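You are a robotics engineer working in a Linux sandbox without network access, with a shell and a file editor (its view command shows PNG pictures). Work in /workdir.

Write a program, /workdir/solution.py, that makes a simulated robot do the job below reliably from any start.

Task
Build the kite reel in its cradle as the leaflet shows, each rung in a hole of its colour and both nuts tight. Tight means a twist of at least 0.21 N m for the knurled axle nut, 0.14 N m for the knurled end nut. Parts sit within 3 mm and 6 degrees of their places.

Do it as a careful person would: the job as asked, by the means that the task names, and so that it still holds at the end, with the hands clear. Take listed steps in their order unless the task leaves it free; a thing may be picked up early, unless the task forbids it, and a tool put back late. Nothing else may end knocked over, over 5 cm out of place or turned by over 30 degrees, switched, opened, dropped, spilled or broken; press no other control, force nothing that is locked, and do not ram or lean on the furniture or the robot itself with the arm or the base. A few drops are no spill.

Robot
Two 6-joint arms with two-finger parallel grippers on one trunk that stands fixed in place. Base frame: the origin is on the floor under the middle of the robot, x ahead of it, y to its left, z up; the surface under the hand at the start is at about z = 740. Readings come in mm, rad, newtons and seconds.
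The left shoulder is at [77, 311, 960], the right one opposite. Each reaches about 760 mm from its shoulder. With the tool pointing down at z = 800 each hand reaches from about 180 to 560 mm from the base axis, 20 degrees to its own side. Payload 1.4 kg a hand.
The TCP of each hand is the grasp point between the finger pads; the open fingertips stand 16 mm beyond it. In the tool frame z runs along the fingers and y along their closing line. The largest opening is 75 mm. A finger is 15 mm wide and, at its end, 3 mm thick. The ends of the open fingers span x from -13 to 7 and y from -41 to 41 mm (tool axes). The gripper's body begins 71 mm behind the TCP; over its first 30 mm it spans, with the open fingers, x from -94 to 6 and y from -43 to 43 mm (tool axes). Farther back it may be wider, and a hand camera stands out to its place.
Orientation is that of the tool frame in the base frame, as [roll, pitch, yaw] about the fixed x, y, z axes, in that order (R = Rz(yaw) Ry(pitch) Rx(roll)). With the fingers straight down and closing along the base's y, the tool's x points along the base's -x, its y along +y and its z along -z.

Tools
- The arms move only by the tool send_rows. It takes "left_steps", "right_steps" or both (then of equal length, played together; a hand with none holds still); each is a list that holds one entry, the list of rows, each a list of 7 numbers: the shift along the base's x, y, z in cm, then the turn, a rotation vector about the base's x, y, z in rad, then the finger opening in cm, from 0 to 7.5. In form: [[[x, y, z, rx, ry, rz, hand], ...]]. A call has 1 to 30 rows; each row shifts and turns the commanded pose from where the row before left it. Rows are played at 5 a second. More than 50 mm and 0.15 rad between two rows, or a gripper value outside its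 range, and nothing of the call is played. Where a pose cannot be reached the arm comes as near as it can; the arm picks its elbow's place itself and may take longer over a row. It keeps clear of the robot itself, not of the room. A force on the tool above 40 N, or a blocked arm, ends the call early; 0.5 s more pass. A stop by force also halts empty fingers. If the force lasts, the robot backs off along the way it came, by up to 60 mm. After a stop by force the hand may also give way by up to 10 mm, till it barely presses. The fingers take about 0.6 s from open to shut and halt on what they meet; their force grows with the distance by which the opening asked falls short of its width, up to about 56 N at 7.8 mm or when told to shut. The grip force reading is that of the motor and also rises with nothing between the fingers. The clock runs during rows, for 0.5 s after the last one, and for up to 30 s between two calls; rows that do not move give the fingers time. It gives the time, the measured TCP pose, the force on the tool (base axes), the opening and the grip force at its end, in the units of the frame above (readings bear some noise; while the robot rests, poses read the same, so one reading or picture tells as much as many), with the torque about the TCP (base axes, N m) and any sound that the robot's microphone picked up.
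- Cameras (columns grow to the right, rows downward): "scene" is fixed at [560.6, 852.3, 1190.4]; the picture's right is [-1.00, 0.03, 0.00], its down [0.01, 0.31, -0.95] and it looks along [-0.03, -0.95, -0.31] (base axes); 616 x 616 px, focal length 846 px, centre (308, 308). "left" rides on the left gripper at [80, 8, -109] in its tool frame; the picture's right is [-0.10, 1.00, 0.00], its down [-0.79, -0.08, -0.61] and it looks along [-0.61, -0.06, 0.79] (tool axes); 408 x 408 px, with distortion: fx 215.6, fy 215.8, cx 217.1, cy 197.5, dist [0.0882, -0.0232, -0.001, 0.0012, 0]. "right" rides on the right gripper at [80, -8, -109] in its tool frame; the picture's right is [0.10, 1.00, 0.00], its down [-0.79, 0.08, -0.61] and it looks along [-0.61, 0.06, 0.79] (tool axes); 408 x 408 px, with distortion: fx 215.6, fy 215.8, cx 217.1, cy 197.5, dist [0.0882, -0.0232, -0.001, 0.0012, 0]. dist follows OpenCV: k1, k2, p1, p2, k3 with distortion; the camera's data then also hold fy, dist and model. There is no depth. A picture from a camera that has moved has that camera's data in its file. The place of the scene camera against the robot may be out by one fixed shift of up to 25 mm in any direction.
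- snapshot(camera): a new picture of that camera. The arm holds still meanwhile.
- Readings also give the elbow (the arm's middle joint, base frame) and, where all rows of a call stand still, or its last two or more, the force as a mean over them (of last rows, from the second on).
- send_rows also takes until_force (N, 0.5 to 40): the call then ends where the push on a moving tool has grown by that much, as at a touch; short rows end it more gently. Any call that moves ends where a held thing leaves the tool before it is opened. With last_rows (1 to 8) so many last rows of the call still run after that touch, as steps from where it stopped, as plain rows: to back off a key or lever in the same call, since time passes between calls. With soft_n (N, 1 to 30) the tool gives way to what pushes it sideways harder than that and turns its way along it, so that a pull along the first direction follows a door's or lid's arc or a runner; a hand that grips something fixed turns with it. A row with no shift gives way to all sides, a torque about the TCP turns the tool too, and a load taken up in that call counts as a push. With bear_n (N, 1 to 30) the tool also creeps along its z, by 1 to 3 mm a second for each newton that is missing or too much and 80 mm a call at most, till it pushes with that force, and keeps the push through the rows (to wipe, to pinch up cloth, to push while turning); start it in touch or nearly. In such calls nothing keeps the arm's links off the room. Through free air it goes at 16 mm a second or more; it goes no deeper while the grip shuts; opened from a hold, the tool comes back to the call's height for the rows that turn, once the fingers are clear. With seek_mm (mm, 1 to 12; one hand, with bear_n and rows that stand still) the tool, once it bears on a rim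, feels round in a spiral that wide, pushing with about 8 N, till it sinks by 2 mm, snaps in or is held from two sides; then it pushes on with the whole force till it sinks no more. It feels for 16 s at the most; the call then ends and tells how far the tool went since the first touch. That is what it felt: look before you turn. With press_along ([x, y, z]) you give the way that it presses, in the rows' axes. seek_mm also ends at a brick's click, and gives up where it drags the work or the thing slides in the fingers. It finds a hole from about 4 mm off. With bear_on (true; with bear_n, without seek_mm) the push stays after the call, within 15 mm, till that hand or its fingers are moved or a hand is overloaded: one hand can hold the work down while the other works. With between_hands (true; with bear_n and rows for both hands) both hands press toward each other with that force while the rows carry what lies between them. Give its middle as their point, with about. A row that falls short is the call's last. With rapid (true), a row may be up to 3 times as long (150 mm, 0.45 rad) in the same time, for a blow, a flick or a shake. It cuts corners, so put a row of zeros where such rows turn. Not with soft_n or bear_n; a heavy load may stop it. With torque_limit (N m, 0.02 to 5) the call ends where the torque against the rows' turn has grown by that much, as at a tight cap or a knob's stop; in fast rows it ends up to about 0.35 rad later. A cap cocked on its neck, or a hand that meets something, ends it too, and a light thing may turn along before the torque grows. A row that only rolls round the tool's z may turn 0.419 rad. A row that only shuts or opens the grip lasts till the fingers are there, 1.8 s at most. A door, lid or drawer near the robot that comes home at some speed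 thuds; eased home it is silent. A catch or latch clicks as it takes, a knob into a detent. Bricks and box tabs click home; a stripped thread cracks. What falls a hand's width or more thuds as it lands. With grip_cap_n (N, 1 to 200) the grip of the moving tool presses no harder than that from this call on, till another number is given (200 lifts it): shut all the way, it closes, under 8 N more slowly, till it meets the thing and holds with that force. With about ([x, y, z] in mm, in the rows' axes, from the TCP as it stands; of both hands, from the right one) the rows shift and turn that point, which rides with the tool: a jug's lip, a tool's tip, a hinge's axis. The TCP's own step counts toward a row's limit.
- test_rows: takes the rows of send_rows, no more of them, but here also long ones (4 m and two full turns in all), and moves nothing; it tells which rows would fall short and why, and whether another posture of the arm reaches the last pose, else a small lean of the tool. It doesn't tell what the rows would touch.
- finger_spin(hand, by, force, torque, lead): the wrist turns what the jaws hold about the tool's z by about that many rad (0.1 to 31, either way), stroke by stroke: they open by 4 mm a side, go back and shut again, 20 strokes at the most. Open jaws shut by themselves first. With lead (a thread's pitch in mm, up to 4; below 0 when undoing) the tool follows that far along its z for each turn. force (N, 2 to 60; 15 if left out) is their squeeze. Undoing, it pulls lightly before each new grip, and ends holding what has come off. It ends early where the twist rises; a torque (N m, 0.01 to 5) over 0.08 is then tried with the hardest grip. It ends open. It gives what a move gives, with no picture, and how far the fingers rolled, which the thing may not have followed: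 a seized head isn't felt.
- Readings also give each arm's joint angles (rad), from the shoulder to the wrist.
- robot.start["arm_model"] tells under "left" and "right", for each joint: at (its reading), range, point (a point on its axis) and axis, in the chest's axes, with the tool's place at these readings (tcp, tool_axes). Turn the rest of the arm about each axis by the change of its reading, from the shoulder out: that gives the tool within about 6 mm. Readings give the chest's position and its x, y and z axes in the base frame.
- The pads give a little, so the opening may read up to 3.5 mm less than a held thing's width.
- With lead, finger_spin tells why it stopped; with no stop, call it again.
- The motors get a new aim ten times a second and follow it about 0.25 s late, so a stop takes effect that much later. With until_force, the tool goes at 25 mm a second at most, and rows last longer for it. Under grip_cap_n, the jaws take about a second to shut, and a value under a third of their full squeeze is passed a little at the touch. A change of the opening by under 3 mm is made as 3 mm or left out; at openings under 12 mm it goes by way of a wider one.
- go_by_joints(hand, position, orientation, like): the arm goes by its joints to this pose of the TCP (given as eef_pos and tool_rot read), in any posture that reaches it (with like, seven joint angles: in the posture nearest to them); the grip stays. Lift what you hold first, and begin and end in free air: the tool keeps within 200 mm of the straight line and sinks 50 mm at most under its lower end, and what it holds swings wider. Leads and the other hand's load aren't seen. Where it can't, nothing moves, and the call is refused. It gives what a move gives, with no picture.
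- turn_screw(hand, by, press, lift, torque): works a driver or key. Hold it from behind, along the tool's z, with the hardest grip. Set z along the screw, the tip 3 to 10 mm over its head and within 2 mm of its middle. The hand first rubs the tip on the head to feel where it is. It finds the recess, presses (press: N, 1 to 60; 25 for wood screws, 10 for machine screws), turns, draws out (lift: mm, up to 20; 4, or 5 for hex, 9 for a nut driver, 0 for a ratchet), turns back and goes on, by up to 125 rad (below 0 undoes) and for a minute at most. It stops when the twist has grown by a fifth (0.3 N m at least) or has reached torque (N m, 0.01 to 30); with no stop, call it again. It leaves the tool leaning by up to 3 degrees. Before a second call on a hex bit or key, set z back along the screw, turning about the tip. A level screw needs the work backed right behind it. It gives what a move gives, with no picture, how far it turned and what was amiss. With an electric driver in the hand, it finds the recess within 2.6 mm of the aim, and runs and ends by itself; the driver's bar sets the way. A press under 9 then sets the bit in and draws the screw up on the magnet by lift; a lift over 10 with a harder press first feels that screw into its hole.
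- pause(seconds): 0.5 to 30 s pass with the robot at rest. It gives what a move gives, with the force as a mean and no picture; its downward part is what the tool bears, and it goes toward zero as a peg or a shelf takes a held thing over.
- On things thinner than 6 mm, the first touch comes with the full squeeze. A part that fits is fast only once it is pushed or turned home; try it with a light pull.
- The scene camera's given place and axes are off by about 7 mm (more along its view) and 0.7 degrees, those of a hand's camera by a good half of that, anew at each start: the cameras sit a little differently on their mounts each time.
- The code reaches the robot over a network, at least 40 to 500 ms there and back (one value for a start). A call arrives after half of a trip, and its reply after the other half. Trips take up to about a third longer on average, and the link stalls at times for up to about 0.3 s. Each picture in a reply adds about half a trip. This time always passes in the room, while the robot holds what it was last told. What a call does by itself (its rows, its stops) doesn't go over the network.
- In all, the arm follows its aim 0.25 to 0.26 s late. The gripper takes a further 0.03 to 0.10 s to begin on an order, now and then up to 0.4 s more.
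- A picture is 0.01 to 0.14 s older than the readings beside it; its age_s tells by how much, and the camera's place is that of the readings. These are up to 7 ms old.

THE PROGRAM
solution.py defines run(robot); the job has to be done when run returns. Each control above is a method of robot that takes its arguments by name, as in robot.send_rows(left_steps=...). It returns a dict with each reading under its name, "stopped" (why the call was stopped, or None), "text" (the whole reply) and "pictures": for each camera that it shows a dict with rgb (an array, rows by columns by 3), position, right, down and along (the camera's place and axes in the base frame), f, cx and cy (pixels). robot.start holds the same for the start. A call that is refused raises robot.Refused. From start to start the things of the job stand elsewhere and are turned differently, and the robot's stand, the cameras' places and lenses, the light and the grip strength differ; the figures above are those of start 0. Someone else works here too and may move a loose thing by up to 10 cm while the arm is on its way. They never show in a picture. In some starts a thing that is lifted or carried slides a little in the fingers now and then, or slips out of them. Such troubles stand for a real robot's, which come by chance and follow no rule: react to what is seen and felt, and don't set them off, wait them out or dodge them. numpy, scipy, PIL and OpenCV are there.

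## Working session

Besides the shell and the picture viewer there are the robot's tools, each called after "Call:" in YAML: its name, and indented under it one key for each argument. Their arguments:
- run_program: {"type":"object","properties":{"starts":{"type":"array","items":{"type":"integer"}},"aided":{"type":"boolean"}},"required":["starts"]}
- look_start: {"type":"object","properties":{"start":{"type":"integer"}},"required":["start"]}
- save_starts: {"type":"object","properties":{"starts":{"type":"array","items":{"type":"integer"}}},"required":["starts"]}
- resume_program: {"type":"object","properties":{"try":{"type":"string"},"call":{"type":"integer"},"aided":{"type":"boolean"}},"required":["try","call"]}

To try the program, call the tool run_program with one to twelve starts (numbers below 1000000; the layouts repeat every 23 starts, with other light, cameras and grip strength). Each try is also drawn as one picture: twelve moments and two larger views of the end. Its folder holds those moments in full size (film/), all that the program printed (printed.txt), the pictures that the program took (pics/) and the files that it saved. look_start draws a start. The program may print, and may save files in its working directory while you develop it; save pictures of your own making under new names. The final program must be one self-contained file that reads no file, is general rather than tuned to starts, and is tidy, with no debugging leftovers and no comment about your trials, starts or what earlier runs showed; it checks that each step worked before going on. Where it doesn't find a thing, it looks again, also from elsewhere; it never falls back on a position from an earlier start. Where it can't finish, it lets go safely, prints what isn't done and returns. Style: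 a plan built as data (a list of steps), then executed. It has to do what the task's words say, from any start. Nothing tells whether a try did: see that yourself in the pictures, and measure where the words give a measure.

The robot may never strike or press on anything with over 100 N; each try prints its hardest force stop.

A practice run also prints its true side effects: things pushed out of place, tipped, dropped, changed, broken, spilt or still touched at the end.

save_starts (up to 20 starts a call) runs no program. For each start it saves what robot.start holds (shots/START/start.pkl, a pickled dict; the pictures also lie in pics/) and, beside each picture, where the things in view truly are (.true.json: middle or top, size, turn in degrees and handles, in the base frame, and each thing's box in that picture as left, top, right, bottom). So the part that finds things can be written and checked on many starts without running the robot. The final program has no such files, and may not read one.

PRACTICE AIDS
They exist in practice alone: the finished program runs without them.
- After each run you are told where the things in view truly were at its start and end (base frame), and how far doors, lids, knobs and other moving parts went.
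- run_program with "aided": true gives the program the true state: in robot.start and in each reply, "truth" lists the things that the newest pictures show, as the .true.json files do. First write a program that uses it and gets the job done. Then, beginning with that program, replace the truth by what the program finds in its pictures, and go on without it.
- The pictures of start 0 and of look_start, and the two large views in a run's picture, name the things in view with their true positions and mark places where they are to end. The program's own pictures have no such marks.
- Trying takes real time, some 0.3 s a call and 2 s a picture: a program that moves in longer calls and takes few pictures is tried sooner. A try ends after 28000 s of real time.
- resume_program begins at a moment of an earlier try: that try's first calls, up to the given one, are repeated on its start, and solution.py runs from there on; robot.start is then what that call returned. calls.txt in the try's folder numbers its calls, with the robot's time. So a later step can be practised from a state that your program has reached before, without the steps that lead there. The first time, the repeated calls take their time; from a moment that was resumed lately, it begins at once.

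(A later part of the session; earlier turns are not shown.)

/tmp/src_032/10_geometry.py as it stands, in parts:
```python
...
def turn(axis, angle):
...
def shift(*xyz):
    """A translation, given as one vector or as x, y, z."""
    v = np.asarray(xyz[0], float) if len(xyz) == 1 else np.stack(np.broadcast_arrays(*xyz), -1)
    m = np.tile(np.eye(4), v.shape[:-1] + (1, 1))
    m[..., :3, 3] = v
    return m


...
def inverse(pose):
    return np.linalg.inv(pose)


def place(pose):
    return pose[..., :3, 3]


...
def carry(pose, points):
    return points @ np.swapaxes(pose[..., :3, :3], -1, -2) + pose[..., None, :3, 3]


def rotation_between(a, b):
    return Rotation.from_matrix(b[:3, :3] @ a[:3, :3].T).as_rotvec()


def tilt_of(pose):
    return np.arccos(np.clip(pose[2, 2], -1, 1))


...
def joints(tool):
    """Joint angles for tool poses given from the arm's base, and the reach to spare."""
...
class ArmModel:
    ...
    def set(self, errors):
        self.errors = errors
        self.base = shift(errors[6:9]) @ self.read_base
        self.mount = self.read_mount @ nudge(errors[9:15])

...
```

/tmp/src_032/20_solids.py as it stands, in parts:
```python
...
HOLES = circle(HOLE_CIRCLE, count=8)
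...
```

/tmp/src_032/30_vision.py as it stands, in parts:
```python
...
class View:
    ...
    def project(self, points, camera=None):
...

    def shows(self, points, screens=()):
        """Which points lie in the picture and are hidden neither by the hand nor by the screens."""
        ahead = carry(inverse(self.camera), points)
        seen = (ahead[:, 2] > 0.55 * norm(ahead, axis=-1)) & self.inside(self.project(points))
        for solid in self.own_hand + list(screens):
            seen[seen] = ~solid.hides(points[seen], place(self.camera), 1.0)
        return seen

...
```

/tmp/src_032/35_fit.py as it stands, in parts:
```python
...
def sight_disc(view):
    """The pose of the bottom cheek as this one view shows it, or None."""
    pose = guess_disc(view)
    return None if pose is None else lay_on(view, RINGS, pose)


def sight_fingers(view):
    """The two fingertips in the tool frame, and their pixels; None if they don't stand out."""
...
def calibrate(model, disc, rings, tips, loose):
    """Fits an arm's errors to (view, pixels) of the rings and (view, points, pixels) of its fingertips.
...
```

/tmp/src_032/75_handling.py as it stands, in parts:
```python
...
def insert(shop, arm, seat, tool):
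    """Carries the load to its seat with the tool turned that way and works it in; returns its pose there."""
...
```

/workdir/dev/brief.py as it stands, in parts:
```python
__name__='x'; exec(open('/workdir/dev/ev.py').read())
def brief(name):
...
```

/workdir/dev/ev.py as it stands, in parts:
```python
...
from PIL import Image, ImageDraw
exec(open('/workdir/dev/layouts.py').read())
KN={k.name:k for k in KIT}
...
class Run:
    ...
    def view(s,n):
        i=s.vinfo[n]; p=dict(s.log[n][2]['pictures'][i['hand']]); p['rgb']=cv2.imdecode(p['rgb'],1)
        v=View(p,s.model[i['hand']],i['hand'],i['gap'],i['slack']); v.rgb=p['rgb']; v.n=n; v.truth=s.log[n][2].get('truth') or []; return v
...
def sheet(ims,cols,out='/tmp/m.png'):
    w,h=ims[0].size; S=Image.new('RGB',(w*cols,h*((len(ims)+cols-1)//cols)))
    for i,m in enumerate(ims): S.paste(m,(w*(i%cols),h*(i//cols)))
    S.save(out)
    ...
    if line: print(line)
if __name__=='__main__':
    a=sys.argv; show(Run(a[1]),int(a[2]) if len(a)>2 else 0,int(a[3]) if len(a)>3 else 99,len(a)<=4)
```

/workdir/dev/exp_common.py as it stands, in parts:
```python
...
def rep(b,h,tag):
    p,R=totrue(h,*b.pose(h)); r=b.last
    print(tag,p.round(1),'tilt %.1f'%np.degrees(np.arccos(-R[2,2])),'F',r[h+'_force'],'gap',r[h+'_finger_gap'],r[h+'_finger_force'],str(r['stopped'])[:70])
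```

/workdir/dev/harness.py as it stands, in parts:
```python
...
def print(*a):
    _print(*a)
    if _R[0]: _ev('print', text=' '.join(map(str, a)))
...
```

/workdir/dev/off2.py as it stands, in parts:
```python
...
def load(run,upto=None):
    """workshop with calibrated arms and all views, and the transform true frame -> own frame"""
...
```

```bash
cd /workdir && cat src/10_geometry.py | sed -n 60,170p; cat src/60_survey.py
```

```text
def tilt_of(pose):
    return np.arccos(np.clip(pose[2, 2], -1, 1))


def on_its_side(pose):
    return abs(pose[2, 2]) < 0.5


def yaw_of(pose):
    return np.arctan2(pose[1, 0], pose[0, 0])


def unit(v):
    return v / np.maximum(norm(v, axis=-1, keepdims=True), 1e-9)


def circle(radius, z=0.0, count=24):
    a = np.arange(count) * 2 * np.pi / count
    return np.stack([radius * np.cos(a), radius * np.sin(a), np.full(count, float(z))], 1)


def leaning(heading, tilt, roll=0.0):
    """Fingers down, then swung by tilt toward heading, the camera underneath."""
    return turn(Z, heading) @ turn(Y, np.pi - np.asarray(tilt)) @ turn(Z, roll)


def drawn(tool, back, up):
    """The tool drawn back along its fingers and raised."""
    return shift(np.array([0, 0, up]) - back * tool[..., :3, 2]) @ tool


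def links(q):
    """Frames of elbow, forearm end, wrist and tool, from the arm's base."""
    q = np.moveaxis(np.asarray(q, float), -1, 0)
    elbow = turn(Z, q[0]) @ shift(20, 0, 0) @ turn(Y, q[1]) @ shift(0, 0, UPPER_ARM)
    forearm = elbow @ turn(Y, q[2]) @ shift(0, 0, FOREARM)
    wrist = forearm @ turn(Y, q[3] + ELBOW_BEND) @ shift(0, 0, WRIST)
    return elbow, forearm, wrist, wrist @ turn(X, q[4]) @ turn(Z, q[5]) @ shift(TCP_FROM_WRIST)


def joints(tool):
    """Joint angles for tool poses given from the arm's base, and the reach to spare."""
    w = place(tool @ shift(-TCP_FROM_WRIST))
    swing = np.arctan2(w[..., 1], w[..., 0])
    m = turn(Z, -swing) @ tool
    pitch = np.arctan2(m[..., 0, 2], m[..., 2, 2]) % (2 * np.pi)
    out = np.hypot(w[..., 0], w[..., 1]) - 20 - WRIST * np.sin(pitch)
    up = w[..., 2] - WRIST * np.cos(pitch)
    far = np.hypot(out, up)
    bend = np.arccos(np.clip((far**2 - UPPER_ARM**2 - FOREARM**2) / (2 * UPPER_ARM * FOREARM), -1, 1))
    lean = np.arctan2(out, up) - np.arctan2(FOREARM * np.sin(bend), UPPER_ARM + FOREARM * np.cos(bend))
    q = [swing, lean, bend, pitch - lean - bend - ELBOW_BEND,
         -np.arcsin(np.clip(m[..., 1, 2], -1, 1)), np.arctan2(m[..., 1, 0], m[..., 1, 1])]
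    return np.stack(q, -1), UPPER_ARM + FOREARM - far


class ArmModel:
    """How the readings of one arm relate to where its tool and camera truly are."""

    # Joint zeros, base shift, camera mount and how much the joints sag.
    EXPECTED = np.r_[rad([0, -0.45, -0.3, 0.5, 0, 0]), np.zeros(9), rad(1)]
    SPREAD = np.r_[rad([1, 0.5, 0.5, 3.5, 2.5, 3.5]), [20, 10, 5], [3, 3, 6], rad([0.35] * 3), rad(0.25)]

    def __init__(self, hand):
        self.side, self.read_base = SIDE[hand], shift(60, 300 * SIDE[hand], 960)
        self.read_mount = np.eye(4)
        self.wood = USUAL_WOOD
        self.set(self.EXPECTED)

    def set(self, errors):
        self.errors = errors
        self.base = shift(errors[6:9]) @ self.read_base
        self.mount = self.read_mount @ nudge(errors[9:15])

    def joint_error(self, q):
        _, lean, bend, nod, wag, roll = np.moveaxis(q, -1, 0)
        out, down = np.sin(lean + bend + nod + ELBOW_BEND), np.cos(lean + bend + nod + ELBOW_BEND)
        sag = [0 * lean,
               0.44 * np.sin(lean) + 0.27 * np.sin(lean + bend) + 0.09 * out * np.cos(wag),
               0.18 * np.sin(lean + bend) + 0.21 * out * np.cos(wag),
               0.23 * out * np.cos(wag) + 0.50 * down * np.cos(roll),
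               0.18 * down * np.sin(wag) - 0.39 * down * np.sin(roll),
               0.57 * down * np.sin(wag) * np.cos(roll) - 0.22 * out * np.sin(roll)]
        return self.errors[:6] + self.errors[15] * np.stack(sag, -1)

    def true_joints(self, read_tool):
        q = joints(inverse(self.read_base) @ read_tool)[0]
        return q + self.joint_error(q)

    def read_tool(self, q):
        return self.read_base @ links(q - self.joint_error(q - self.errors[:6]))[3]

    def tool(self, q):
        return self.base @ links(q)[3]

    def to_limits(self, q):
        """How far the joint that is nearest to the end of its range is from it."""
        read = (q - self.errors[:6]) * [self.side, 1, 1, 1, 1, 1]
        return np.minimum(read - JOINT_LOW, JOINT_HIGH - read).min(-1)

    def solve(self, tool, spare=2.0):
        """True joint angles for tool poses, and whether the arm can take them with that much reach to spare."""
        q, reach = joints(inverse(self.base) @ tool)
        return q, (self.to_limits(q) > 0.03 + 0.01 * spare) & (reach > spare)


# ----------------------------------------------------------------------------
# Getting to know the arms and the bench
# ----------------------------------------------------------------------------
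PARKED = (-0.45, 230, 70, 0.3)
FACING_WALL = (0.0, 400, 150, 1.2)
# Postures to look over the bench from: inward swing, reach, height over the shoulder, tilt.
NEAR_LOOKS = [(0.0, 300, 80, 0.15), (0.25, 370, 80, 0.3), (0.5, 310, 80, 0.3)]
FAR_LOOKS = [(0.55, 480, 60, 0.45), (0.25, 490, 50, 0.42), (0.0, 470, 50, 0.36)]


class Workshop:
    """The two arms and all that is known about the bench."""

    def __init__(self, robot):
        self.arms = [Arm(robot, hand) for hand in ("right", "left")]
        self.disc, self.bench = None, None
        self.views, self.parts, self.unseen, self.tried = [], [], [], []

    def other(self, arm):
        return self.arms[arm is self.arms[0]]

    def nearest(self, spot):
        return min(self.arms, key=lambda arm: norm(spot - place(arm.model.base)))

    def standing(self, without=None):
        return [part for part in self.parts if part is not without and all(part is not arm.load for arm in self.arms)]

    def loose(self, kind):
        return [part for part in self.parts if part.kind is kind and not part.fitted]

    def cloud(self, arm, without=None):
        """Points on all that the arm must not touch, with a wide berth for the other arm's upper part."""
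        other = self.other(arm).points()
        points = [other, other[other[:, 0] < 380] + [0, 45 * SIDE[arm.hand], 0]] + [part.points() for part in self.standing(without)]
        points += [] if self.disc is None else [carry(self.disc, REEL_POINTS)]
        return np.vstack(points + ([self.bench.points(self.parts)] if self.bench else []))

    def screens(self, without=None):
        """The bodies that may hide a thing from a camera."""
        return [solid for part in self.standing(without) for solid in part.solids()] + [DISC.solid.at(self.disc @ shift(0, 0, -7))]

    def strike(self, arm, posture):
        swing, *rest = posture
        q = arm.posture(-SIDE[arm.hand] * swing, *rest)
        if np.abs(q - arm.q).max() > 0.06:
            arm.travel(q, self.cloud(arm))

    def park(self, arm):
        self.strike(arm, PARKED)

    def ring_pixels(self, view):
        """Where the rings lie in a view, numbered as in the other views; None if they don't show."""
        seen = sight_disc(view)
        if seen is None:
            return None
        if self.disc is None:
            self.disc = shift(*place(seen)[:2], DISC_TOP) @ turn(Z, yaw_of(seen))
        quarters = np.round(rotation_between(seen, self.disc)[2] / (np.pi / 2))
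        return view.project(carry(seen @ turn(Z, quarters * np.pi / 2), HOLES))

    def calibrate_arm(self, arm):
        """Finds the arm's errors from its own fingertips and from the rings, coming nearer as they get known."""
        tips, rings = [], []

        def look():
            self.views.append(arm.look())
            pixels = self.ring_pixels(self.views[-1])
            rings.extend([] if pixels is None else [(self.views[-1], pixels)])

        def refit():
            while True:
                self.disc, off = calibrate(arm.model, self.disc, rings, tips, loose=arm is self.arms[0])
                if len(rings) <= 5 or off.max() < 0.4:
                    return
                del rings[off.argmax()]

        for swing in (0.0, 0.4, -0.3):
            self.strike(arm, (swing, *FACING_WALL[1:]))
            for opening in (75, 36):
                arm.set_fingers(opening)
                view = arm.look()
                seen = sight_fingers(view)
                tips += [] if seen is None else [(view, *seen)]
            if len(tips) >= 2:
                break
        arm.set_fingers(0)
        for posture in NEAR_LOOKS + [(swing, 400, 110, 0.55) for swing in (0.3, 0.6, 0.9, 0.0)]:
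            if posture in NEAR_LOOKS or not rings:
                self.strike(arm, posture)
                look()
        if not rings or not tips:
            raise Trouble(f"the {arm.hand} camera does not find the reel or its own fingers")
        for distance, margin in [((270, 340), 30)] * 2 + [((210, 280), 20)] * 3 + [((170, 230), 10)] * 8:
            if len(rings) >= 9 and margin == 10:
                break
            refit()
            bearing = arm.bearing(place(self.disc))
            q = arm.viewpoints(carry(self.disc, 1.2 * HOLES), distance, rad([25, 70]), bearing + rad([-45, 45]), roll=0.5)
            wide = self.cloud(arm) + [0, 0, margin]
            wide = np.vstack([wide + offset for offset in circle(margin, count=4)])
            q = q[:400][(arm.clearance(q[:400], wide) > 25) & (place(arm.model.tool(q[:400]))[:, 2] > BENCH + 125 + margin)]
            if len(q):
                novelty = norm((q[:, None] - [view.q for view, _ in rings]) * [2, 1, 1, 1, 1, 0.7], axis=-1).min(-1)
                arm.travel(q[novelty.argmax()], wide)
                look()
        if len(rings) < 6:
            raise Trouble(f"the {arm.hand} camera sees the reel too poorly")
        refit()
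        wood = carry(self.disc, circle(30))
        arm.model.wood = np.median(np.vstack([lookup(view.colour, view.project(wood)) for view, _ in rings]), axis=0)
        self.look_over(arm, FAR_LOOKS)
        for view in self.views:
            view.locate()

    def look_over(self, arm, postures):
        arm.set_fingers(0)
        for posture in postures:
            self.strike(arm, posture)
            self.views.append(arm.look())
        self.park(arm)

    def peer(self, arm, spot, distance, elevation):
        """A list with a picture of the spot from a new side, or an empty one if the arm finds no free place for that."""
        self.park(self.other(arm))
        cloud, screens = self.cloud(arm), self.screens()
        q = arm.viewpoints(spot + circle(50, count=4), distance, rad(elevation), arm.bearing(spot) + rad([-50, 50]))[:80]
        q = q[(arm.clearance(q, cloud) > 25) & (place(arm.model.tool(q))[:, 2] > BENCH + 130)]
        if not len(q):
            return []
        eyes = place(arm.model.tool(q) @ arm.model.mount)
        earlier = unit(np.array([place(view.camera) for view in self.views] + [spot]) - spot)
        novelty = norm(unit(eyes - spot)[:, None] - earlier, axis=-1).min(1)
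        arm.travel(q[(sum(solid.hides(eyes, spot, 3.0) for solid in screens) - 0.9 * novelty).argmin()], cloud)
        return [arm.look()]

    def look_closer(self, spots):
        """Takes a picture of each spot from above, with the nearer arm."""
        for arm in self.arms:
            for spot in spots:
                if arm is self.nearest(spot):
                    self.views += self.peer(arm, spot, (200, 320), (35, 85))
            self.park(arm)

    def inspect(self, spot):
        """Pictures of a spot on the reel from the side, by both arms."""
        views = []
        for arm in self.arms:
            views += self.peer(arm, spot, (170, 250), (20, 40))
            self.park(arm)
        return views

    def missing(self):
        return [kind for kind, count in KIT.items() if count > sum(part.kind is kind for part in self.parts)]

    def vacant(self, kind, without, spot):
        """Whether a part of that kind can lie on the spot."""
        return self.bench.wanted(spot) and all(apart(Part(kind, shift(spot)), part) for part in self.standing(without))

    def find_parts(self, kinds):
        """Finds the loose parts of these kinds anew in the pictures at hand."""
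        for kind in kinds:
            known, wanted = self.loose(kind), partial(self.vacant, kind, None)
            self.parts = [part for part in self.parts if part not in known]
            count = KIT[kind] - sum(part.kind is kind for part in self.parts)
            self.parts += find(kind, count, self.views, wanted, self.screens(), [part.pose for part in known]) if count else []
            for view in self.views:
                view.paints.clear()
        for part in (part for kind in RUNGS.values() if kind in kinds for part in self.loose(kind)):
            score, again = examine(part.kind, [part.pose], self.views, self.screens(part))
            part.pose = bedded(again).pose if score > 0.4 else part.pose
        self.bench.note_under(part for part in self.parts if not part.fitted)

    def take_stock(self):
        """Maps the bench and finds all loose parts, looking from more places while some are missing."""
        self.bench = BenchMap(self.views, self.disc)
        self.find_parts(list(KIT))
        for radius in (200, 300, 130):
            if self.missing():
                spots = carry(self.disc, circle(radius, BENCH - DISC_TOP, 10) @ turn(Z, radius)[:3, :3])
                self.look_closer([spot for spot in spots if self.bench.wanted(spot)])
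                self.find_parts(self.missing())
        self.views = []

    def find_again(self, part):
        """Corrects the pose of a part that has just been moved to about there."""
        def wanted(spot):
            return self.vacant(part.kind, part, spot) and (not part.kind.thin or self.bench.bears(spot))

        self.views = []
        self.look_closer([place(part.pose)] * 3)
        found = find(part.kind, 1, self.views, wanted, self.screens(part), [part.pose])
        if not found:
            raise Lost(f"the {part.kind.name} is not where it was left")
        part.pose = found[0].pose
        self.bench.note_under([part])

    def survey_again(self):
        self.views = []
        for arm in self.arms:
            self.look_over(arm, NEAR_LOOKS + FAR_LOOKS)
        self.take_stock()
```

```bash
cd /workdir && cat src/35_fit.py | sed -n 1,130p; grep -n "def calibrate" -A48 src/40_find.py src/30_vision.py src/35_fit.py | cut -d- -f3- | head -90
```

```text
# ----------------------------------------------------------------------------
# Fitting the outlines of known things to pictures
# ----------------------------------------------------------------------------
JOINT_PLAY = rad([0.06, 0.04, 0.04, 0.06, 0.12, 0.12])


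class Trace:
    """The outline of a thing in one view, as far as it is not hidden."""

    def __init__(self, view, drums, pose, screens=(), step_px=2.5):
        self.view = view
        eye = carry(inverse(pose), place(view.camera)[None])[0]
        points, outward, paints = [np.zeros((0, 3))], [np.zeros((0, 2))], []
        for drum in drums:
            pixel = norm(eye - drum.middle) / view.focal[0]
            if not drum.shows_outline(eye, pixel):
                continue
            local, along = drum.outline(eye, step_px * pixel)
            world = carry(pose, local)
            pixels = view.project(world)
            across = unit(view.project(carry(pose, local + 0.1 * along)) - pixels) @ [[0, 1], [-1, 0]]
            across *= np.sign((across * (pixels - view.project(carry(pose, drum.middle[None])))).sum(1))[:, None]
            seen = view.inside(pixels) if isinstance(drum, Wire) else view.shows(world, screens)
            for other in drums:
                if other is not drum and other.solid:
                    seen &= ~other.solid.hides(local, eye, -0.3)
            points.append(local[seen])
            outward.append(across[seen])
            paints += [SHADED.get(drum.paint, drum.paint) if unit(eye)[2] < 0.2 else drum.paint] * seen.sum()
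        self.points, self.outward, self.paints = np.vstack(points), np.vstack(outward), np.array(paints)
        self.edges, self.weight = np.zeros((len(paints), 2)), np.zeros(len(paints))

    def strength(self, pixels):
        """Contrast and border likeness for pixels shaped (..., points, 2)."""
        contrast, score = np.zeros((2,) + pixels.shape[:-1])
        for paint in set(self.paints):
            mine = self.paints == paint
            contrast[..., mine], score[..., mine] = self.view.edge_strength(pixels[..., mine, :], self.outward[mine], paint)
        return contrast, score * self.view.inside(pixels)

    def best_slide(self, pixels, reach):
        """The shift in the picture that lays the outline best on what is seen."""
        steps = np.arange(-reach, reach + 0.1)
        slides = np.stack(np.meshgrid(steps, steps), -1).reshape(-1, 1, 2)
        score = self.strength(pixels + slides)[1].sum(-1) * (1 - 0.2 * (slides[:, 0] ** 2).sum(-1) / reach**2)
        return slides[score.argmax()]

    def snap(self, pixels, reach):
        """Finds the edge next to each outline point, to a fraction of a pixel."""
        steps = np.arange(-reach - 1, reach + 1.1, 0.5)
        contrast, score = self.strength(pixels + steps[:, None, None] * self.outward)
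        before, here, after = contrast[:-2], contrast[1:-1], contrast[2:]
        score = score[1:-1] * ((here >= before) & (here > after)) / (1 + 0.5 * (steps[1:-1, None] / reach) ** 2)
        best = score.argmax(0), np.arange(len(pixels))
        offset = 0.25 * (before - after)[best] / np.minimum((before - 2 * here + after)[best], -1e-6)
        self.edges = pixels + (steps[1:-1][best[0]] + np.clip(offset, -0.5, 0.5))[:, None] * self.outward
        self.weight = np.clip(4 * score[best] - 0.2, 0, 1)

    def misfit(self, pixels):
        return ((pixels - self.edges) * self.outward).sum(-1)


def ring_blobs(view):
    """Middles of the red and green patches of a picture, with 0 for red and 1 for green."""
    blobs = []
    for kind, paint in enumerate(("red", "green")):
        mask = (view.paint(paint) > 0.5).astype(np.uint8)
        for contour in cv2.findContours(mask, cv2.RETR_EXTERNAL, cv2.CHAIN_APPROX_NONE)[0]:
            m = cv2.moments(cv2.convexHull(contour))
            if 15 < m["m00"] < 2500:
                blobs.append((m["m10"] / m["m00"], m["m01"] / m["m00"], kind))
    return np.array(blobs).reshape(-1, 3)


def guess_disc(view):
    """The pose of the bottom cheek from its wreath of coloured rings, or None."""
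    blobs = ring_blobs(view)
    if len(blobs) < 5:
        return None
    spots = view.on_level(blobs[:, :2], DISC_TOP) @ [1, 1j, 0]
    holes = HOLES @ [1, 1j, 0]
    wrong = 99 * (np.arange(8)[:, None] % 2 != blobs[:, 2])
    best = (3.5, None, None, None)
    for i, j in np.argwhere(np.abs(spots[:, None] - spots) < 125):
        first = int(blobs[i, 2])
        for second in range(first + 1, first + 4):
            scale = (spots[j] - spots[i]) / (holes[second] - holes[first])
            if second % 2 == blobs[j, 2] and 0.8 < abs(scale) < 1.25:
                wreath = spots[i] + scale * (holes - holes[first])
                miss = np.abs(wreath[:, None] - spots) + wrong
                score = np.maximum(1 - miss.min(1) / 12, 0).sum()
                if score > best[0]:
                    best = (score, miss, wreath.mean(), np.angle(scale))
    _, miss, middle, yaw = best
    if miss is None:
        return None
    rough = shift(middle.real, middle.imag, DISC_TOP) @ turn(Z, yaw)
    hit = miss.min(1) < 10
    seen = blobs[miss.argmin(1)[hit], :2]
    fitted = least_squares(lambda x: np.r_[(view.project(carry(rough @ nudge(x), HOLES[hit])) - seen).ravel(), 5 * x[3:]],
                           np.zeros(6), loss="soft_l1")
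    return rough @ nudge(fitted.x)


def lay_on(view, drums, pose, slide=0):
    """The pose at which an outline lies on the edges of one view, or None if it finds too few."""
    for reach in (3, 2, 1.5):
        trace = Trace(view, drums, pose)
        if len(trace.points) < 40:
            return None
        pixels = view.project(carry(pose, trace.points))
        trace.snap(pixels + (trace.best_slide(pixels, slide) if slide else 0), reach)
        scale, slide = np.array([10, 10, 10, 0.1, 0.1, 0.1]), 0

        def misfit(x):
            return np.r_[trace.weight * trace.misfit(view.project(carry(pose @ nudge(x * scale), trace.points))), 0.2 * x]

        fitted = least_squares(misfit, least_squares(misfit, np.zeros(6)).x, loss="cauchy", f_scale=0.4)
        pose = pose @ nudge(fitted.x * scale)
    return pose if np.mean((trace.weight > 0.5) & (np.abs(fitted.fun[:-6]) < 0.6)) > 0.6 else None


def sight_disc(view):
    """The pose of the bottom cheek as this one view shows it, or None."""
    pose = guess_disc(view)
    return None if pose is None else lay_on(view, RINGS, pose)


src/35_fit.py:141:def calibrate(model, disc, rings, tips, loose):
    """Fits an arm's errors to (view, pixels) of the rings and (view, points, pixels) of its fingertips.

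    Returns the disc's pose, refitted if it is loose, and how far the rings of each view remain off, in pixels."""
    read = np.array([view.read_camera for view, _ in rings]) @ inverse(model.read_mount)
    count, slack = len(model.SPREAD), np.array([view.slack for view, _ in rings])

    def moved(x):
        return disc @ shift(100 * x[-3] * loose, 100 * x[-2] * loose, 0) @ turn(Z, 0.3 * x[-1] * loose)

    def misfit(x):
        model.set(model.EXPECTED + x[:count] * model.SPREAD)
        cameras = model.tool(model.true_joints(read) + slack + x[count:-3].reshape(-1, 6) * JOINT_PLAY) @ model.mount
        holes = carry(moved(x), HOLES)
        off = [view.project(holes, camera) - pixels for (view, pixels), camera in zip(rings, cameras)]
        off += [view.project(points, model.mount) - pixels for view, points, pixels in tips]
        return np.r_[np.concatenate(off).ravel() / 0.2, x]

    start = np.r_[(model.errors - model.EXPECTED) / model.SPREAD, np.zeros(6 * len(rings) + 3)]
    fitted = least_squares(misfit, start, method="lm").x
    return moved(fitted), misfit(fitted)[:16 * len(rings)].reshape(-1, 16).std(1) * 0.2


@dataclass
class Subject:
    """A thing to be fitted, how far its pose may be off, what may hide it, and how many pixels to search in each view."""
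    drums: list
    pose: np.ndarray
    spread: np.ndarray
    screens: list = ()
    search: tuple = (6,)
    support: list = ()

    @property
    def solids(self):
        return [drum.solid.at(self.pose) for drum in self.drums if drum.solid]


def leeway(across, along, tilt, spin=1e-3):
    return np.diag([across, across, along, *rad([tilt, tilt, spin])])


CAMERA_PLAY = np.r_[1.0, 1.0, 1.0, rad([0.17] * 3)]


def fit_poses(views, subjects, anchored=True):
    """Moves the subjects until their outlines lie on the edges of all views.

    If anchored, the first view sets the frame; the other cameras may be off a little. Each subject's
```

```bash
cd /workdir && cat > /tmp/c4.py <<'E'
import glob,pickle,numpy as np
np.set_printoptions(linewidth=220,suppress=True,precision=1)
for d in sorted(glob.glob('runs/029_*')+glob.glob('runs/030_*')+glob.glob('runs/034_*')):
    try: ck=pickle.load(open(d+'/ckpt.pkl','rb'))
    except Exception: continue
    if not ck: continue
    st=ck[min(ck)][1]
    for h,a in st['arms'].items():
        e=a['errors']; print(d[5:],h[0],np.rad2deg(e[:6]),e[6:9],e[9:12],np.rad2deg(e[12:16]).round(2))
E
python /tmp/c4.py
```

```text
029_start106 r [ 0.  -0.4 -0.7  1.9  0.5 -0.2] [ 0.   0.  -2.2] [-4.5  2.4 -2.9] [ 0.5  0.3 -0.3  1. ]
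029_start106 l [ 1.  -0.5 -0.7  3.1  1.8 -2.7] [ 3.1  0.6 -3.1] [0.2 2.4 0.8] [0.1 0.5 0.  1.1]
029_start118 r [ 0.  -0.6 -0.1  1.5 -0.9  4.3] [-0.   0.  -1.8] [-2.1 -2.5  0.2] [0.5 0.3 0.  0.9]
029_start118 l [ 0.9 -0.8 -0.   1.1  0.6  1.1] [-6.   1.2 -1. ] [-3.3 -3.9 -2.6] [ 0.5  0.2 -0.5  1. ]
029_start119 r [ 0.  -0.6 -0.3 -3.   1.4  2.6] [-0.   0.   0.3] [ 2.  -3.2 -8.2] [0.4 0.8 0.  0.9]
029_start119 l [-0.1 -0.4  0.3 -1.1  0.1  0.4] [14.5 -0.6  2.1] [ 0.9  1.7 -3.7] [ 0.3 -0.2 -0.1  0.8]
029_start120 r [-0.  -0.3 -0.3 -0.2  2.5 -1.7] [-0.  -0.   1.2] [-1.2  6.7 -3.4] [0.3 0.1 0.2 0.8]
029_start120 l [-0.6 -0.4 -0.5 -0.7 -1.2  1.3] [ 3.  -9.1  1.2] [ 0.2 -3.5 -4.4] [ 0.1  0.1 -0.4  1.2]
029_start123 r [ 0.  -0.4 -0.2  0.2  1.5 -2.5] [-0.   0.   0.6] [ 1.4 -1.3  3.4] [ 0.4  0.1 -0.1  1.1]
029_start123 l [-0.1 -0.6 -0.5 -1.4 -0.5 -1.6] [-7.3 -4.7 -0.9] [-1.1  0.7 -8.7] [ 0.4 -0.4 -0.1  0.9]
029_start124 r [-0.  -0.3 -0.   0.8 -0.1  2. ] [ 0.  -0.   0.7] [ 1.7 -3.9  0.7] [ 0.  -0.4  0.1  0.9]
029_start124 l [ 0.6 -0.5 -0.1  0.9  1.1 -2.2] [-2.8  3.9 -0.5] [-3.   1.1  0.3] [ 0.6 -0.3  0.2  1. ]
029_start127 r [-0.  -0.6  0.3  0.8  0.6  0.4] [ 0.  -0.   1.4] [-1.2 -1.9  2.2] [ 0.1 -0.   0.   1.1]
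029_start127 l [ 0.4 -0.  -1.2  3.9  0.4 -1.3] [ 5.3 -0.9 -3.1] [-0.8 -0.8  2.1] [ 0.3 -0.3 -0.4  1.1]
029_start128 r [ 0.  -0.3 -0.2  3.   0.1  0.4] [ 0.   0.  -2.1] [ 0.3  2.9 -3. ] [0.  0.3 0.2 1. ]
029_start128 l [ 0.  -0.4 -0.6  0.4 -1.5  2.4] [-13.8  -5.9  -2. ] [-1.  -1.   7.6] [-0.2 -0.1 -0.3  0.9]
029_start130 r [-0.  -0.1 -0.9  5.  -2.1  0.5] [-0.  -0.  -3.6] [-0.6 -0.3  0.1] [ 0.3 -0.2  0.2  1. ]
029_start130 l [ 0.7 -0.2 -1.1  3.1 -0.8  3.8] [-16.    0.3  -2.7] [-1.5 -1.4  1.1] [ 0.1 -0.1  0.1  1.1]
029_start131 r [-0.  -0.5 -0.2 -0.  -1.   0.4] [ 0. -0. -1.] [ -2.2   0.6 -10.1] [0.2 0.5 0.2 0.9]
029_start131 l [ 0.6 -0.6  0.1 -2.7 -0.1  2.2] [-15.8  -0.5   2.4] [ 1.7 -1.9 -8.7] [0.2 0.2 0.  0.9]
029_start133 r [ 0.  -0.5  0.5  1.6 -0.7  1.3] [-0.   0.   1.8] [-2.7 -4.4 -3.7] [ 0.3 -0.7  1.1  0.8]
029_start133 l [ 0.2 -0.1 -1.4  4.3 -0.5  5.1] [-0.6 -0.5 -5.7] [-3.5  1.7  9.4] [ 0.3 -0.3  0.4  1.1]
029_start134 r [-0.  -0.8 -0.1 -0.4  2.3 -5.8] [ 0. -0.  0.] [-4.4  2.5  2.6] [0.3 0.2 0.3 0.9]
029_start134 l [-0.  -0.4 -0.   1.1  0.4 -2.4] [10.3 -6.1  2.3] [-1.2 -6.   3.4] [ 0.2  0.4 -0.1  1. ]
030_start136 r [ 0.  -0.7 -0.1  3.1  0.9  0.4] [-0.   0.  -1.3] [-0.8 -5.1  1.3] [-0.2 -0.2  0.4  1.1]
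030_start136 l [-0.7 -0.4 -0.4  1.6 -1.8  2.5] [-3.2 -2.9 -0.2] [ -0.   -2.3 -12.3] [ 0.3  0.3 -0.1  1. ]
030_start137 r [-0.  -0.5 -0.5 -3.   2.4  1.2] [-0.  -0.   1.3] [ 3.5 -1.5 -3.6] [0.2 0.2 0.  1.1]
030_start137 l [-0.2 -1.   0.5 -2.6  0.1 -0.2] [10.  -4.   1.8] [-1.3  0.1  3. ] [ 0.5 -0.2 -0.1  1. ]
030_start139 r [-0.  -0.8 -0.1  0.2 -0.3  1.1] [-0.  -0.  -0.6] [ 1.6 -1.7 -1.8] [0.7 0.3 0.3 1. ]
030_start139 l [ 0.4 -0.5 -0.1 -1.7 -0.4  2.5] [-10.4  -3.3   3.4] [  4.8  -3.5 -12.7] [ 0.1  0.1 -0.6  1.2]
030_start141 r [-0.  -0.6 -0.1  1.4 -0.9  3.9] [ 0.  -0.  -1.7] [-1.1 -2.9 -4.7] [ 0.2 -0.1  0.3  0.9]
030_start141 l [ 0.9 -0.9  0.1  1.1  0.5  0.7] [-4.7  1.9 -0.9] [ 1.2 -2.  -0.4] [ 0.4  0.5 -0.6  0.9]
030_start144 r [-0.  -0.3 -0.3  5.3 -0.5 -0.3] [-0.  -0.  -3.6] [-2.8  0.1 -2.7] [0.  0.3 0.5 0.7]
030_start144 l [-0.3 -0.3 -0.8 -3.6 -2.6  0.9] [-39.   -2.4   1.9] [ 0.8 -1.   6.1] [ 0.1 -0.2  0.2  1.1]
030_start145 r [ 0.  -0.3 -0.5 -0.8  0.3  4.4] [0.  0.  1.2] [-5.9  1.3 -2. ] [0.2 0.  0.3 1. ]
030_start145 l [ 0.2 -0.3 -0.7  4.2 -0.4  1. ] [19.4 -0.3 -3. ] [-2.4 -2.6 -3.8] [ 0.2 -0.2 -0.1  1. ]
030_start148 r [ 0.  -0.3 -0.8 -1.4 -0.1 -0.4] [ 0.   0.  -0.1] [-1.2  3.8 -4.9] [-0.   0.2 -0.1  1.1]
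030_start148 l [ 0.2 -0.6 -0.4  0.8 -1.1 -4.7] [ 6.8 -1.  -0.4] [ 0.7 -1.4  5.1] [ 0.1  0.8 -0.8  1.1]
030_start149 r [-0.  -0.3 -0.8 -1.4  2.9 -3. ] [ 0.  -0.  -0.2] [-1.8 -0.9 -0.4] [-0.1  0.3 -0.4  0.9]
030_start149 l [-0.2 -0.6 -1.2  6.6 -0.8  0.2] [34.5 -9.  -8.2] [-3.5 -0.4 -3.6] [-0.1  0.  -0.2  1.2]
030_start157 r [ 0.  -0.7 -0.5  0.1  2.2 -5.8] [ 0.   0.  -2.6] [-0.4  2.1 -6.5] [ 0.1  0.3 -0.1  0.8]
030_start157 l [-0.1 -0.4 -0.1  1.2  0.5 -2.5] [ 9.9 -6.6 -0.2] [2.8 1.3 5.1] [ 0.3  0.3 -0.1  1. ]
034_start172 r [-0.  -0.4 -0.8 -1.3  2.8 -2.7] [ 0.  -0.   0.2] [ 0.5 -1.4  3.2] [0.7 0.1 0.4 0.9]
034_start172 l [-0.1  1.3 -3.2  6.8 -1.3 -0.9] [23.6 -5.7 -1.8] [ 1.4 -2.5 -3. ] [ 0.1 -1.1  0.3  1.5]
```

```bash
cd /workdir && sed -n 130,141p src/35_fit.py; cat src/30_vision.py | sed -n 1,75p; cat > /tmp/c5.py <<'E'
import sys; sys.path.insert(0,'/workdir/dev')
src=open('/workdir/dev/ev.py').read(); exec(src[:src.index('def show')])
def gather(r,h):
    n_stock=[e['n'] for e in r.ev if e['what']=='stock'][0]
    ns=[e['n'] for e in r.ev if e['what']=='view' and e['hand']==h and e['n']<n_stock]
    tips,rings=[],[]
    for n in ns:
        v=r.view(n)
        if v.gap>20:
            s=sight_fingers(v)
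            if s is not None: tips.append((v,*s))
        else:
            seen=sight_disc(v)
            if seen is not None:
                k=np.round(rotation_between(seen,r.disc)[2]/(np.pi/2)); rings.append((v,v.project(carry(seen@turn(Z,k*np.pi/2),HOLES)),seen))
    return tips,rings
if __name__=='__main__':
    r=Run(sys.argv[1]); h=sys.argv[2]
    tips,rings=gather(r,h); m=r.model[h]
    for v,P,px in tips: print('tips',v.n,v.gap,(v.project(P,m.mount)-px).ravel())
    for v,px,seen in rings: print('ring',v.n,np.rad2deg(v.q),'eye',place(v.camera),'off',place(seen)-place(r.disc),'tilt %.1f'%np.rad2deg(tilt_of(seen)),'px',(v.project(carry(r.disc,HOLES))-px).mean(0).round(2), 'slack %.2f'%np.rad2deg(v.slack[0]))
    for skip in [None]+list(range(len(rings))):
        m.set(m.EXPECTED); R=[(v,px) for k,(v,px,_) in enumerate(rings) if k!=skip]
        d,off=calibrate(m,r.disc,R,tips,False); e=m.errors
        print(skip,np.rad2deg(e[:6]),e[6:9],e[9:12],np.rad2deg(e[12:16]).round(2),'off',(off*10).round(1),'prior %.1f'%(((e-m.EXPECTED)/m.SPREAD)**2).sum())
E
python /tmp/c5.py 034_start172 left
```

```text
def sight_fingers(view):
    """The two fingertips in the tool frame, and their pixels; None if they don't stand out."""
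    edges = finger_edges(view.gap)
    poses = [lay_on(view, [edge], view.tool, slide=22) for edge in edges]
    if any(pose is None for pose in poses):
        return None
    tips = np.array([edge.chain[3] for edge in edges])
    return tips, np.vstack([view.project(carry(pose, tip[None])) for pose, tip in zip(poses, tips)])


def calibrate(model, disc, rings, tips, loose):


# ----------------------------------------------------------------------------
# Pictures
# ----------------------------------------------------------------------------
# Bounds on log green, log red/green and log blue/green, all against the wood of the bottom cheek, and their softness.
PAINTS = {
    "red": ((-2.4, 0.4, 0.3), (0.40, 3.0, 0.22), (-0.25, 0.45, 0.15)),
    "green": ((-1.8, 0.4, 0.3), (-3.0, -0.36, 0.18), (-0.7, 0.10, 0.12)),
    "blue": ((-2.2, 0.4, 0.3), (-3.0, -0.35, 0.15), (0.60, 3.0, 0.20)),
    "yellow": ((-0.8, 1.2, 0.5), (-0.12, 0.15, 0.10), (-3.0, -0.55, 0.35)),
    "brass": ((-1.6, 0.8, 0.5), (-0.05, 0.30, 0.10), (-3.0, -0.35, 0.25)),
    "pale": ((-0.6, 0.8, 0.5), (-0.08, 0.06, 0.07), (-0.25, 0.00, 0.11)),
    "steel": ((-0.8, 0.8, 0.6), (-0.27, -0.13, 0.08), (0.28, 0.50, 0.10)),
    "metal": ((-1.5, 0.8, 0.6), (-0.27, -0.08, 0.08), (0.20, 0.50, 0.12)),
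    "nylon": ((0.1, 1.4, 0.8), (-0.27, -0.13, 0.08), (0.28, 0.50, 0.10)),
    "grey": ((-1.0, 1.4, 0.6), (-0.27, -0.10, 0.10), (0.22, 0.50, 0.14)),
    "black": ((-3.0, -0.70, 0.35), (-0.30, -0.09, 0.08), (0.25, 0.60, 0.10)),
    "dark": ((-4.0, -0.70, 0.80), (-3.0, 3.0, 1.0), (-3.0, 3.0, 1.0)),
    "board": ((-1.6, -0.40, 0.20), (0.06, 0.35, 0.06), (0.0, 0.30, 0.10)),
}
# How much any edge counts as the border of a paint that mirrors its surroundings or takes on their tint.
BORROWED = {"steel": 0.25, "brass": 0.25, "grey": 0.65}
# What a paint looks like edge on and from below.
SHADED = {"nylon": "grey", "steel": "grey"}
USUAL_WOOD = np.array([130.0, 100.0, 63.5])


def lookup(image, pixels):
    flat = pixels.reshape(-1, 2).astype(np.float32)
    rows = np.resize(flat, (len(flat) // 1024 + 1, 1024, 2))
    found = cv2.remap(image, rows, None, cv2.INTER_LINEAR, borderMode=cv2.BORDER_REPLICATE)
    return found.reshape((-1,) + image.shape[2:])[:len(flat)].reshape(pixels.shape[:-1] + image.shape[2:])


def camera_pose(picture):
    pose = shift(picture["position"])
    axes = np.array([picture["right"], picture["down"], picture["along"]], float).T
    pose[:3, :3] = Rotation.from_matrix(axes).as_matrix()
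    return pose


class View:
    """One picture of a hand's camera."""

    def __init__(self, picture, model, hand, gap, slack):
        self.model, self.hand, self.gap, self.slack = model, hand, gap, slack
        self.colour = cv2.GaussianBlur(np.asarray(picture["rgb"], np.float32), (0, 0), 0.7)
        self.focal = np.array([picture["f"], picture["fy"]])
        self.middle = np.array([picture["cx"], picture["cy"]])
        self.lens = np.array(picture["dist"], float)
        self.read_camera = camera_pose(picture)
        self.locate()

    def locate(self):
        self.q = self.model.true_joints(self.read_camera @ inverse(self.model.read_mount)) + self.slack
        self.tool = self.model.tool(self.q)
        self.camera = self.tool @ self.model.mount
        self.own_hand = [solid.at(self.tool) for solid in hand_solids(self.hand, self.gap)[:4]]
        self.paints = {}

    def project(self, points, camera=None):
        camera = self.camera if camera is None else camera
        local = (points - place(camera)) @ camera[:3, :3]
        flat = local[..., :2] / np.maximum(local[..., 2:], 1e-3)
        k1, k2, p1, p2, k3 = self.lens
        x, y = flat[..., 0], flat[..., 1]
        r2 = np.minimum(x * x + y * y, 2.6)
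        gain = 1 + r2 * (k1 + r2 * (k2 + r2 * k3))
        bent = [x * gain + 2 * p1 * x * y + p2 * (r2 + 2 * x * x), y * gain + 2 * p2 * x * y + p1 * (r2 + 2 * y * y)]
        return np.stack(bent, -1) * self.focal + self.middle

    def on_level(self, pixels, z):
        """Where the pixels' rays meet the level z."""
        flat = cv2.undistortPoints(((pixels - self.middle) / self.focal)[:, None], np.eye(3), self.lens)[:, 0]
tips 38 74.9 [ 1.5 -0.4 -0.7  0.5]
tips 40 36.0 [ 0.4 -0.3 -0.4  0.1]
ring 43 [-0.4 10.9 63.6 87.9 -1.4 -0.9] eye [ 279.   301.8 1146.8] off [-2.4  5.2  3.3] tilt 0.1 px [-1.4 -0.1] slack 0.09
ring 45 [-14.5  19.1  53.7  81.3  -1.4  -1. ] eye [ 328.5  239.9 1128.7] off [-1.7  2.4  0.5] tilt 0.5 px [-0.6  0.6] slack 0.09
ring 49 [-47.7  19.6  89.9   9.9 -40.3 -47.9] eye [337.2 -29.7 937.5] off [-1.4 -3.3  2.1] tilt 0.0 px [ 2.5 -0.7] slack 0.09
ring 51 [-18.2   7.2 109.5  -5.5  12.9  23.4] eye [411.3 233.9 933.1] off [-0.6  1.2  0.9] tilt 0.7 px [-0.5 -0.2] slack -0.09
ring 53 [-39.4  50.7  39.1  56.4 -47.5 -38.3] eye [414.9  14.1 936. ] off [-4.2  1.2 -2.6] tilt 0.3 px [0.5 5.4] slack 0.09
ring 55 [-11.   41.3  63.5  30.   37.2  39.1] eye [531.  243.2 897.6] off [-2.9  2.8 -4.6] tilt 0.9 px [1.4 6. ] slack -0.09
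ring 57 [-30.8  60.2  15.7  81.    5.2  48.3] eye [ 510.5  150.7 1000.9] off [ 6.2 -5.  10.6] tilt 1.2 px [-7.5 -9.8] slack 0.09
ring 59 [-24.6  27.8  90.8  -1.7 -10.7 -26.6] eye [425.7  97.3 892.1] off [-0.5 -0.3 -2.2] tilt 0.1 px [0.1 2.7] slack -0.09
ring 61 [-20.   31.   83.8   5.6  29.   17.2] eye [470.9 167.5 892.4] off [-1.5  0.5 -3.2] tilt 0.7 px [0.4 4.8] slack -0.09
ring 63 [-31.3  36.5  34.7  69.3   0.7   0.4] eye [ 394.9  116.4 1079.3] off [-4.5 -0.3 -2.2] tilt 0.6 px [1.7 3. ] slack 0.09
ring 65 [-14.4  41.1  28.3  72.   -0.4  -0.1] eye [ 443.7  211.6 1074.6] off [-3.7  1.6 -2.7] tilt 0.4 px [0.5 3.5] slack -0.09
ring 67 [ 0.  40.9 28.2 77.  -0.3 -0.1] eye [ 438.   304.  1082.2] off [-3.   5.  -2.7] tilt 0.1 px [-2.4  3.3] slack -0.09
None [-0.3  1.5 -2.6  6.2 -1.3 -1. ] [25.4 -5.1  1.3] [ 1.2 -2.9 -3. ] [-0.  -1.   0.4  1.3] off [1.3 0.9 1.2 2.2 2.4 2.1 3.  0.9 1.6 0.6 0.7 1.3] prior 53.9
0 [-0.4  1.5 -2.8  6.3 -1.3 -1.1] [25.3 -4.2  1. ] [ 1.1 -2.8 -3.1] [ 0.  -1.   0.4  1.4] off [0.9 1.2 2.3 2.6 2.1 2.9 0.9 1.7 0.6 0.7 1.3] prior 57.8
1 [-0.3  1.5 -2.6  6.3 -1.3 -1. ] [25.4 -5.   1.1] [ 1.2 -2.9 -3. ] [-0.  -1.   0.4  1.3] off [1.3 1.2 2.2 2.5 2.1 3.  0.9 1.6 0.6 0.7 1.3] prior 53.7
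2 [-0.3  1.8 -2.8  6.2 -1.4 -1.1] [24.  -5.7  2.4] [ 1.8 -3.  -3.1] [-0.1 -1.3  0.4  1.2] off [1.4 0.9 2.5 2.7 2.1 3.  0.9 1.7 0.5 0.7 1.4] prior 68.6
3 [-0.3  1.8 -2.8  6.2 -1.3 -1. ] [24.8 -4.8  3. ] [ 1.2 -2.9 -3. ] [-0.  -1.   0.3  1.2] off [1.3 0.9 1.4 2.4 2.2 3.1 0.7 1.9 0.5 0.7 1.4] prior 61.8
4 [-0.3  2.  -3.1  6.2 -1.1 -0.7] [23.4 -4.3  2.1] [ 0.6 -2.9 -3.1] [-0.  -0.8  0.3  1.2] off [1.5 1.  1.6 2.3 2.3 2.6 0.7 1.5 0.6 0.8 1.5] prior 66.6
5 [-0.3  1.9 -2.6  6.  -1.5 -1.3] [24.7 -4.7  3.5] [ 2.1 -3.1 -3.3] [-0.1 -1.4  0.4  1.2] off [1.4 0.9 1.3 2.6 2.8 3.1 1.  2.  0.5 0.8 1.4] prior 68.7
6 [-0.1 -0.6 -0.3  5.8 -0.9  0. ] [ 33.8 -10.7  -3.2] [-1.1 -2.3 -5.1] [ 0.1 -0.1  0.1  1.1] off [0.7 0.7 0.8 0.4 1.1 0.9 0.8 0.5 0.7 0.5 0.5] prior 8.8
7 [-0.3  1.4 -2.7  6.4 -1.2 -1. ] [25.8 -4.8  0.4] [ 1.  -3.  -3.1] [-0.1 -1.   0.4  1.3] off [1.3 0.9 1.1 2.1 2.3 2.1 3.  1.8 0.6 0.7 1.2] prior 53.8
8 [-0.4  1.5 -2.6  6.3 -1.3 -1.1] [26.5 -4.1  1.6] [ 1.3 -3.1 -3.3] [-0.1 -1.1  0.3  1.3] off [1.3 0.9 1.  2.4 2.5 2.5 3.2 1.1 0.6 0.8 1.3] prior 55.6
9 [-0.4  1.4 -2.7  6.4 -1.2 -1.1] [25.5 -4.5  0.3] [ 1.2 -2.8 -3. ] [ 0.  -1.   0.4  1.3] off [1.3 1.  1.1 2.2 2.6 2.1 3.  1.  1.8 0.7 1.3] prior 55.1
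10 [-0.3  1.5 -2.8  6.4 -1.3 -1. ] [25.  -5.3  0.7] [ 1.2 -2.8 -3. ] [ 0.  -1.1  0.3  1.3] off [1.4 1.  1.2 2.2 2.5 2.  2.9 1.  1.6 0.6 1.4] prior 57.1
11 [-0.2  1.6 -2.8  6.3 -1.3 -0.9] [24.4 -5.3  1.2] [ 1.3 -2.8 -2.9] [ 0.  -1.1  0.3  1.3] off [1.4 1.  1.3 2.2 2.5 2.  2.8 0.9 1.5 0.5 0.7] prior 58.9
```

```bash
cd /workdir && cat > /tmp/c6.py <<'E'
exec(open('/tmp/c5.py').read().split("if __name__")[0])
r=Run('034_start172')
for n in (54,55,56,57,58):
    name,kw,rep=r.log[n]
    T=shift(rep['left_eef_pos']) if 'left_eef_pos' in rep else None
    if T is not None:
        T[:3,:3]=Rotation.from_euler('xyz',rep['left_tool_rot']).as_matrix()
        print(n,name,rep.get('clock'),rep['left_eef_pos'],np.rad2deg(rep['left_joint angles']),np.rad2deg(joints(inverse(shift(60,300,960))@T)[0]),rep.get('left_force'),rep.get('stopped'),rep.get('text','')[:200], [len(v[0]) for k,v in kw.items() if 'steps' in k])
    if 'pictures' in rep:
        for c,p in rep['pictures'].items(): print('   pic',c,p['position'],p.get('age_s'))
print(np.array(r.log[56][1]['left_steps'][0]).round(2))
sheet([Image.fromarray(r.view(n).rgb) for n in (55,57,59)],3)
E
python /tmp/c6.py
```

```text
54 send_rows 96.2 [571.9, 119.4, 900.7] [ 10.9  39.    0.   80.2  23.6  51.7 -40.4] [-10.9  39.   66.5  23.6  38.3  40.4] [-2.3, 0.0, -0.8] None  [27]
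   pic left [521.  244.5 907.3] 0.046
56 send_rows 100.8 [517.3, 44.2, 916.7] [ 30.9  57.7   0.   32.7  74.5  83.9 -49.1] [-30.9  57.8  18.9  74.6   6.1  49.1] [-5.4, 2.0, -1.9] None  [16]
   pic left [ 496.9  146.7 1003.5] 0.045
58 send_rows 107.3 [546.4, 88.5, 905.6] [ 24.3  25.6   0.  107.3  -8.3  99.2  25.9] [-24.4  25.6  93.6  -8.3  -9.3 -25.9] [-1.6, 0.6, 0.5] None  [25]
[[-0.3 -0.6  0.8 -0.   0.  -0.   0. ]
 [-0.7 -1.   2.  -0.   0.  -0.   0. ]
 [-1.  -1.2  2.4 -0.   0.  -0.   0. ]
 [-1.  -0.9  2.  -0.   0.  -0.   0. ]
 [-0.4 -0.4  0.8 -0.   0.  -0.   0. ]
 [ 0.1 -0.2 -0.3  0.   0.  -0.   0. ]
 [ 0.1 -0.5 -0.9  0.1  0.  -0.   0. ]
 [-0.2 -0.7 -1.2  0.1  0.  -0.   0. ]
 [-0.5 -0.6 -1.3  0.1  0.  -0.   0. ]
 [-0.4 -0.2 -0.6  0.1  0.  -0.   0. ]
 [-0.4 -0.2 -0.6  0.1  0.  -0.   0. ]
 [-0.9 -0.2 -0.9  0.1  0.  -0.1  0. ]
 [-0.7 -0.  -0.5  0.1  0.  -0.   0. ]
 [-0.3  0.  -0.2  0.   0.  -0.   0. ]
 [ 0.   0.   0.   0.   0.   0.   0. ]
 [ 0.   0.   0.   0.   0.   0.   0. ]]
```

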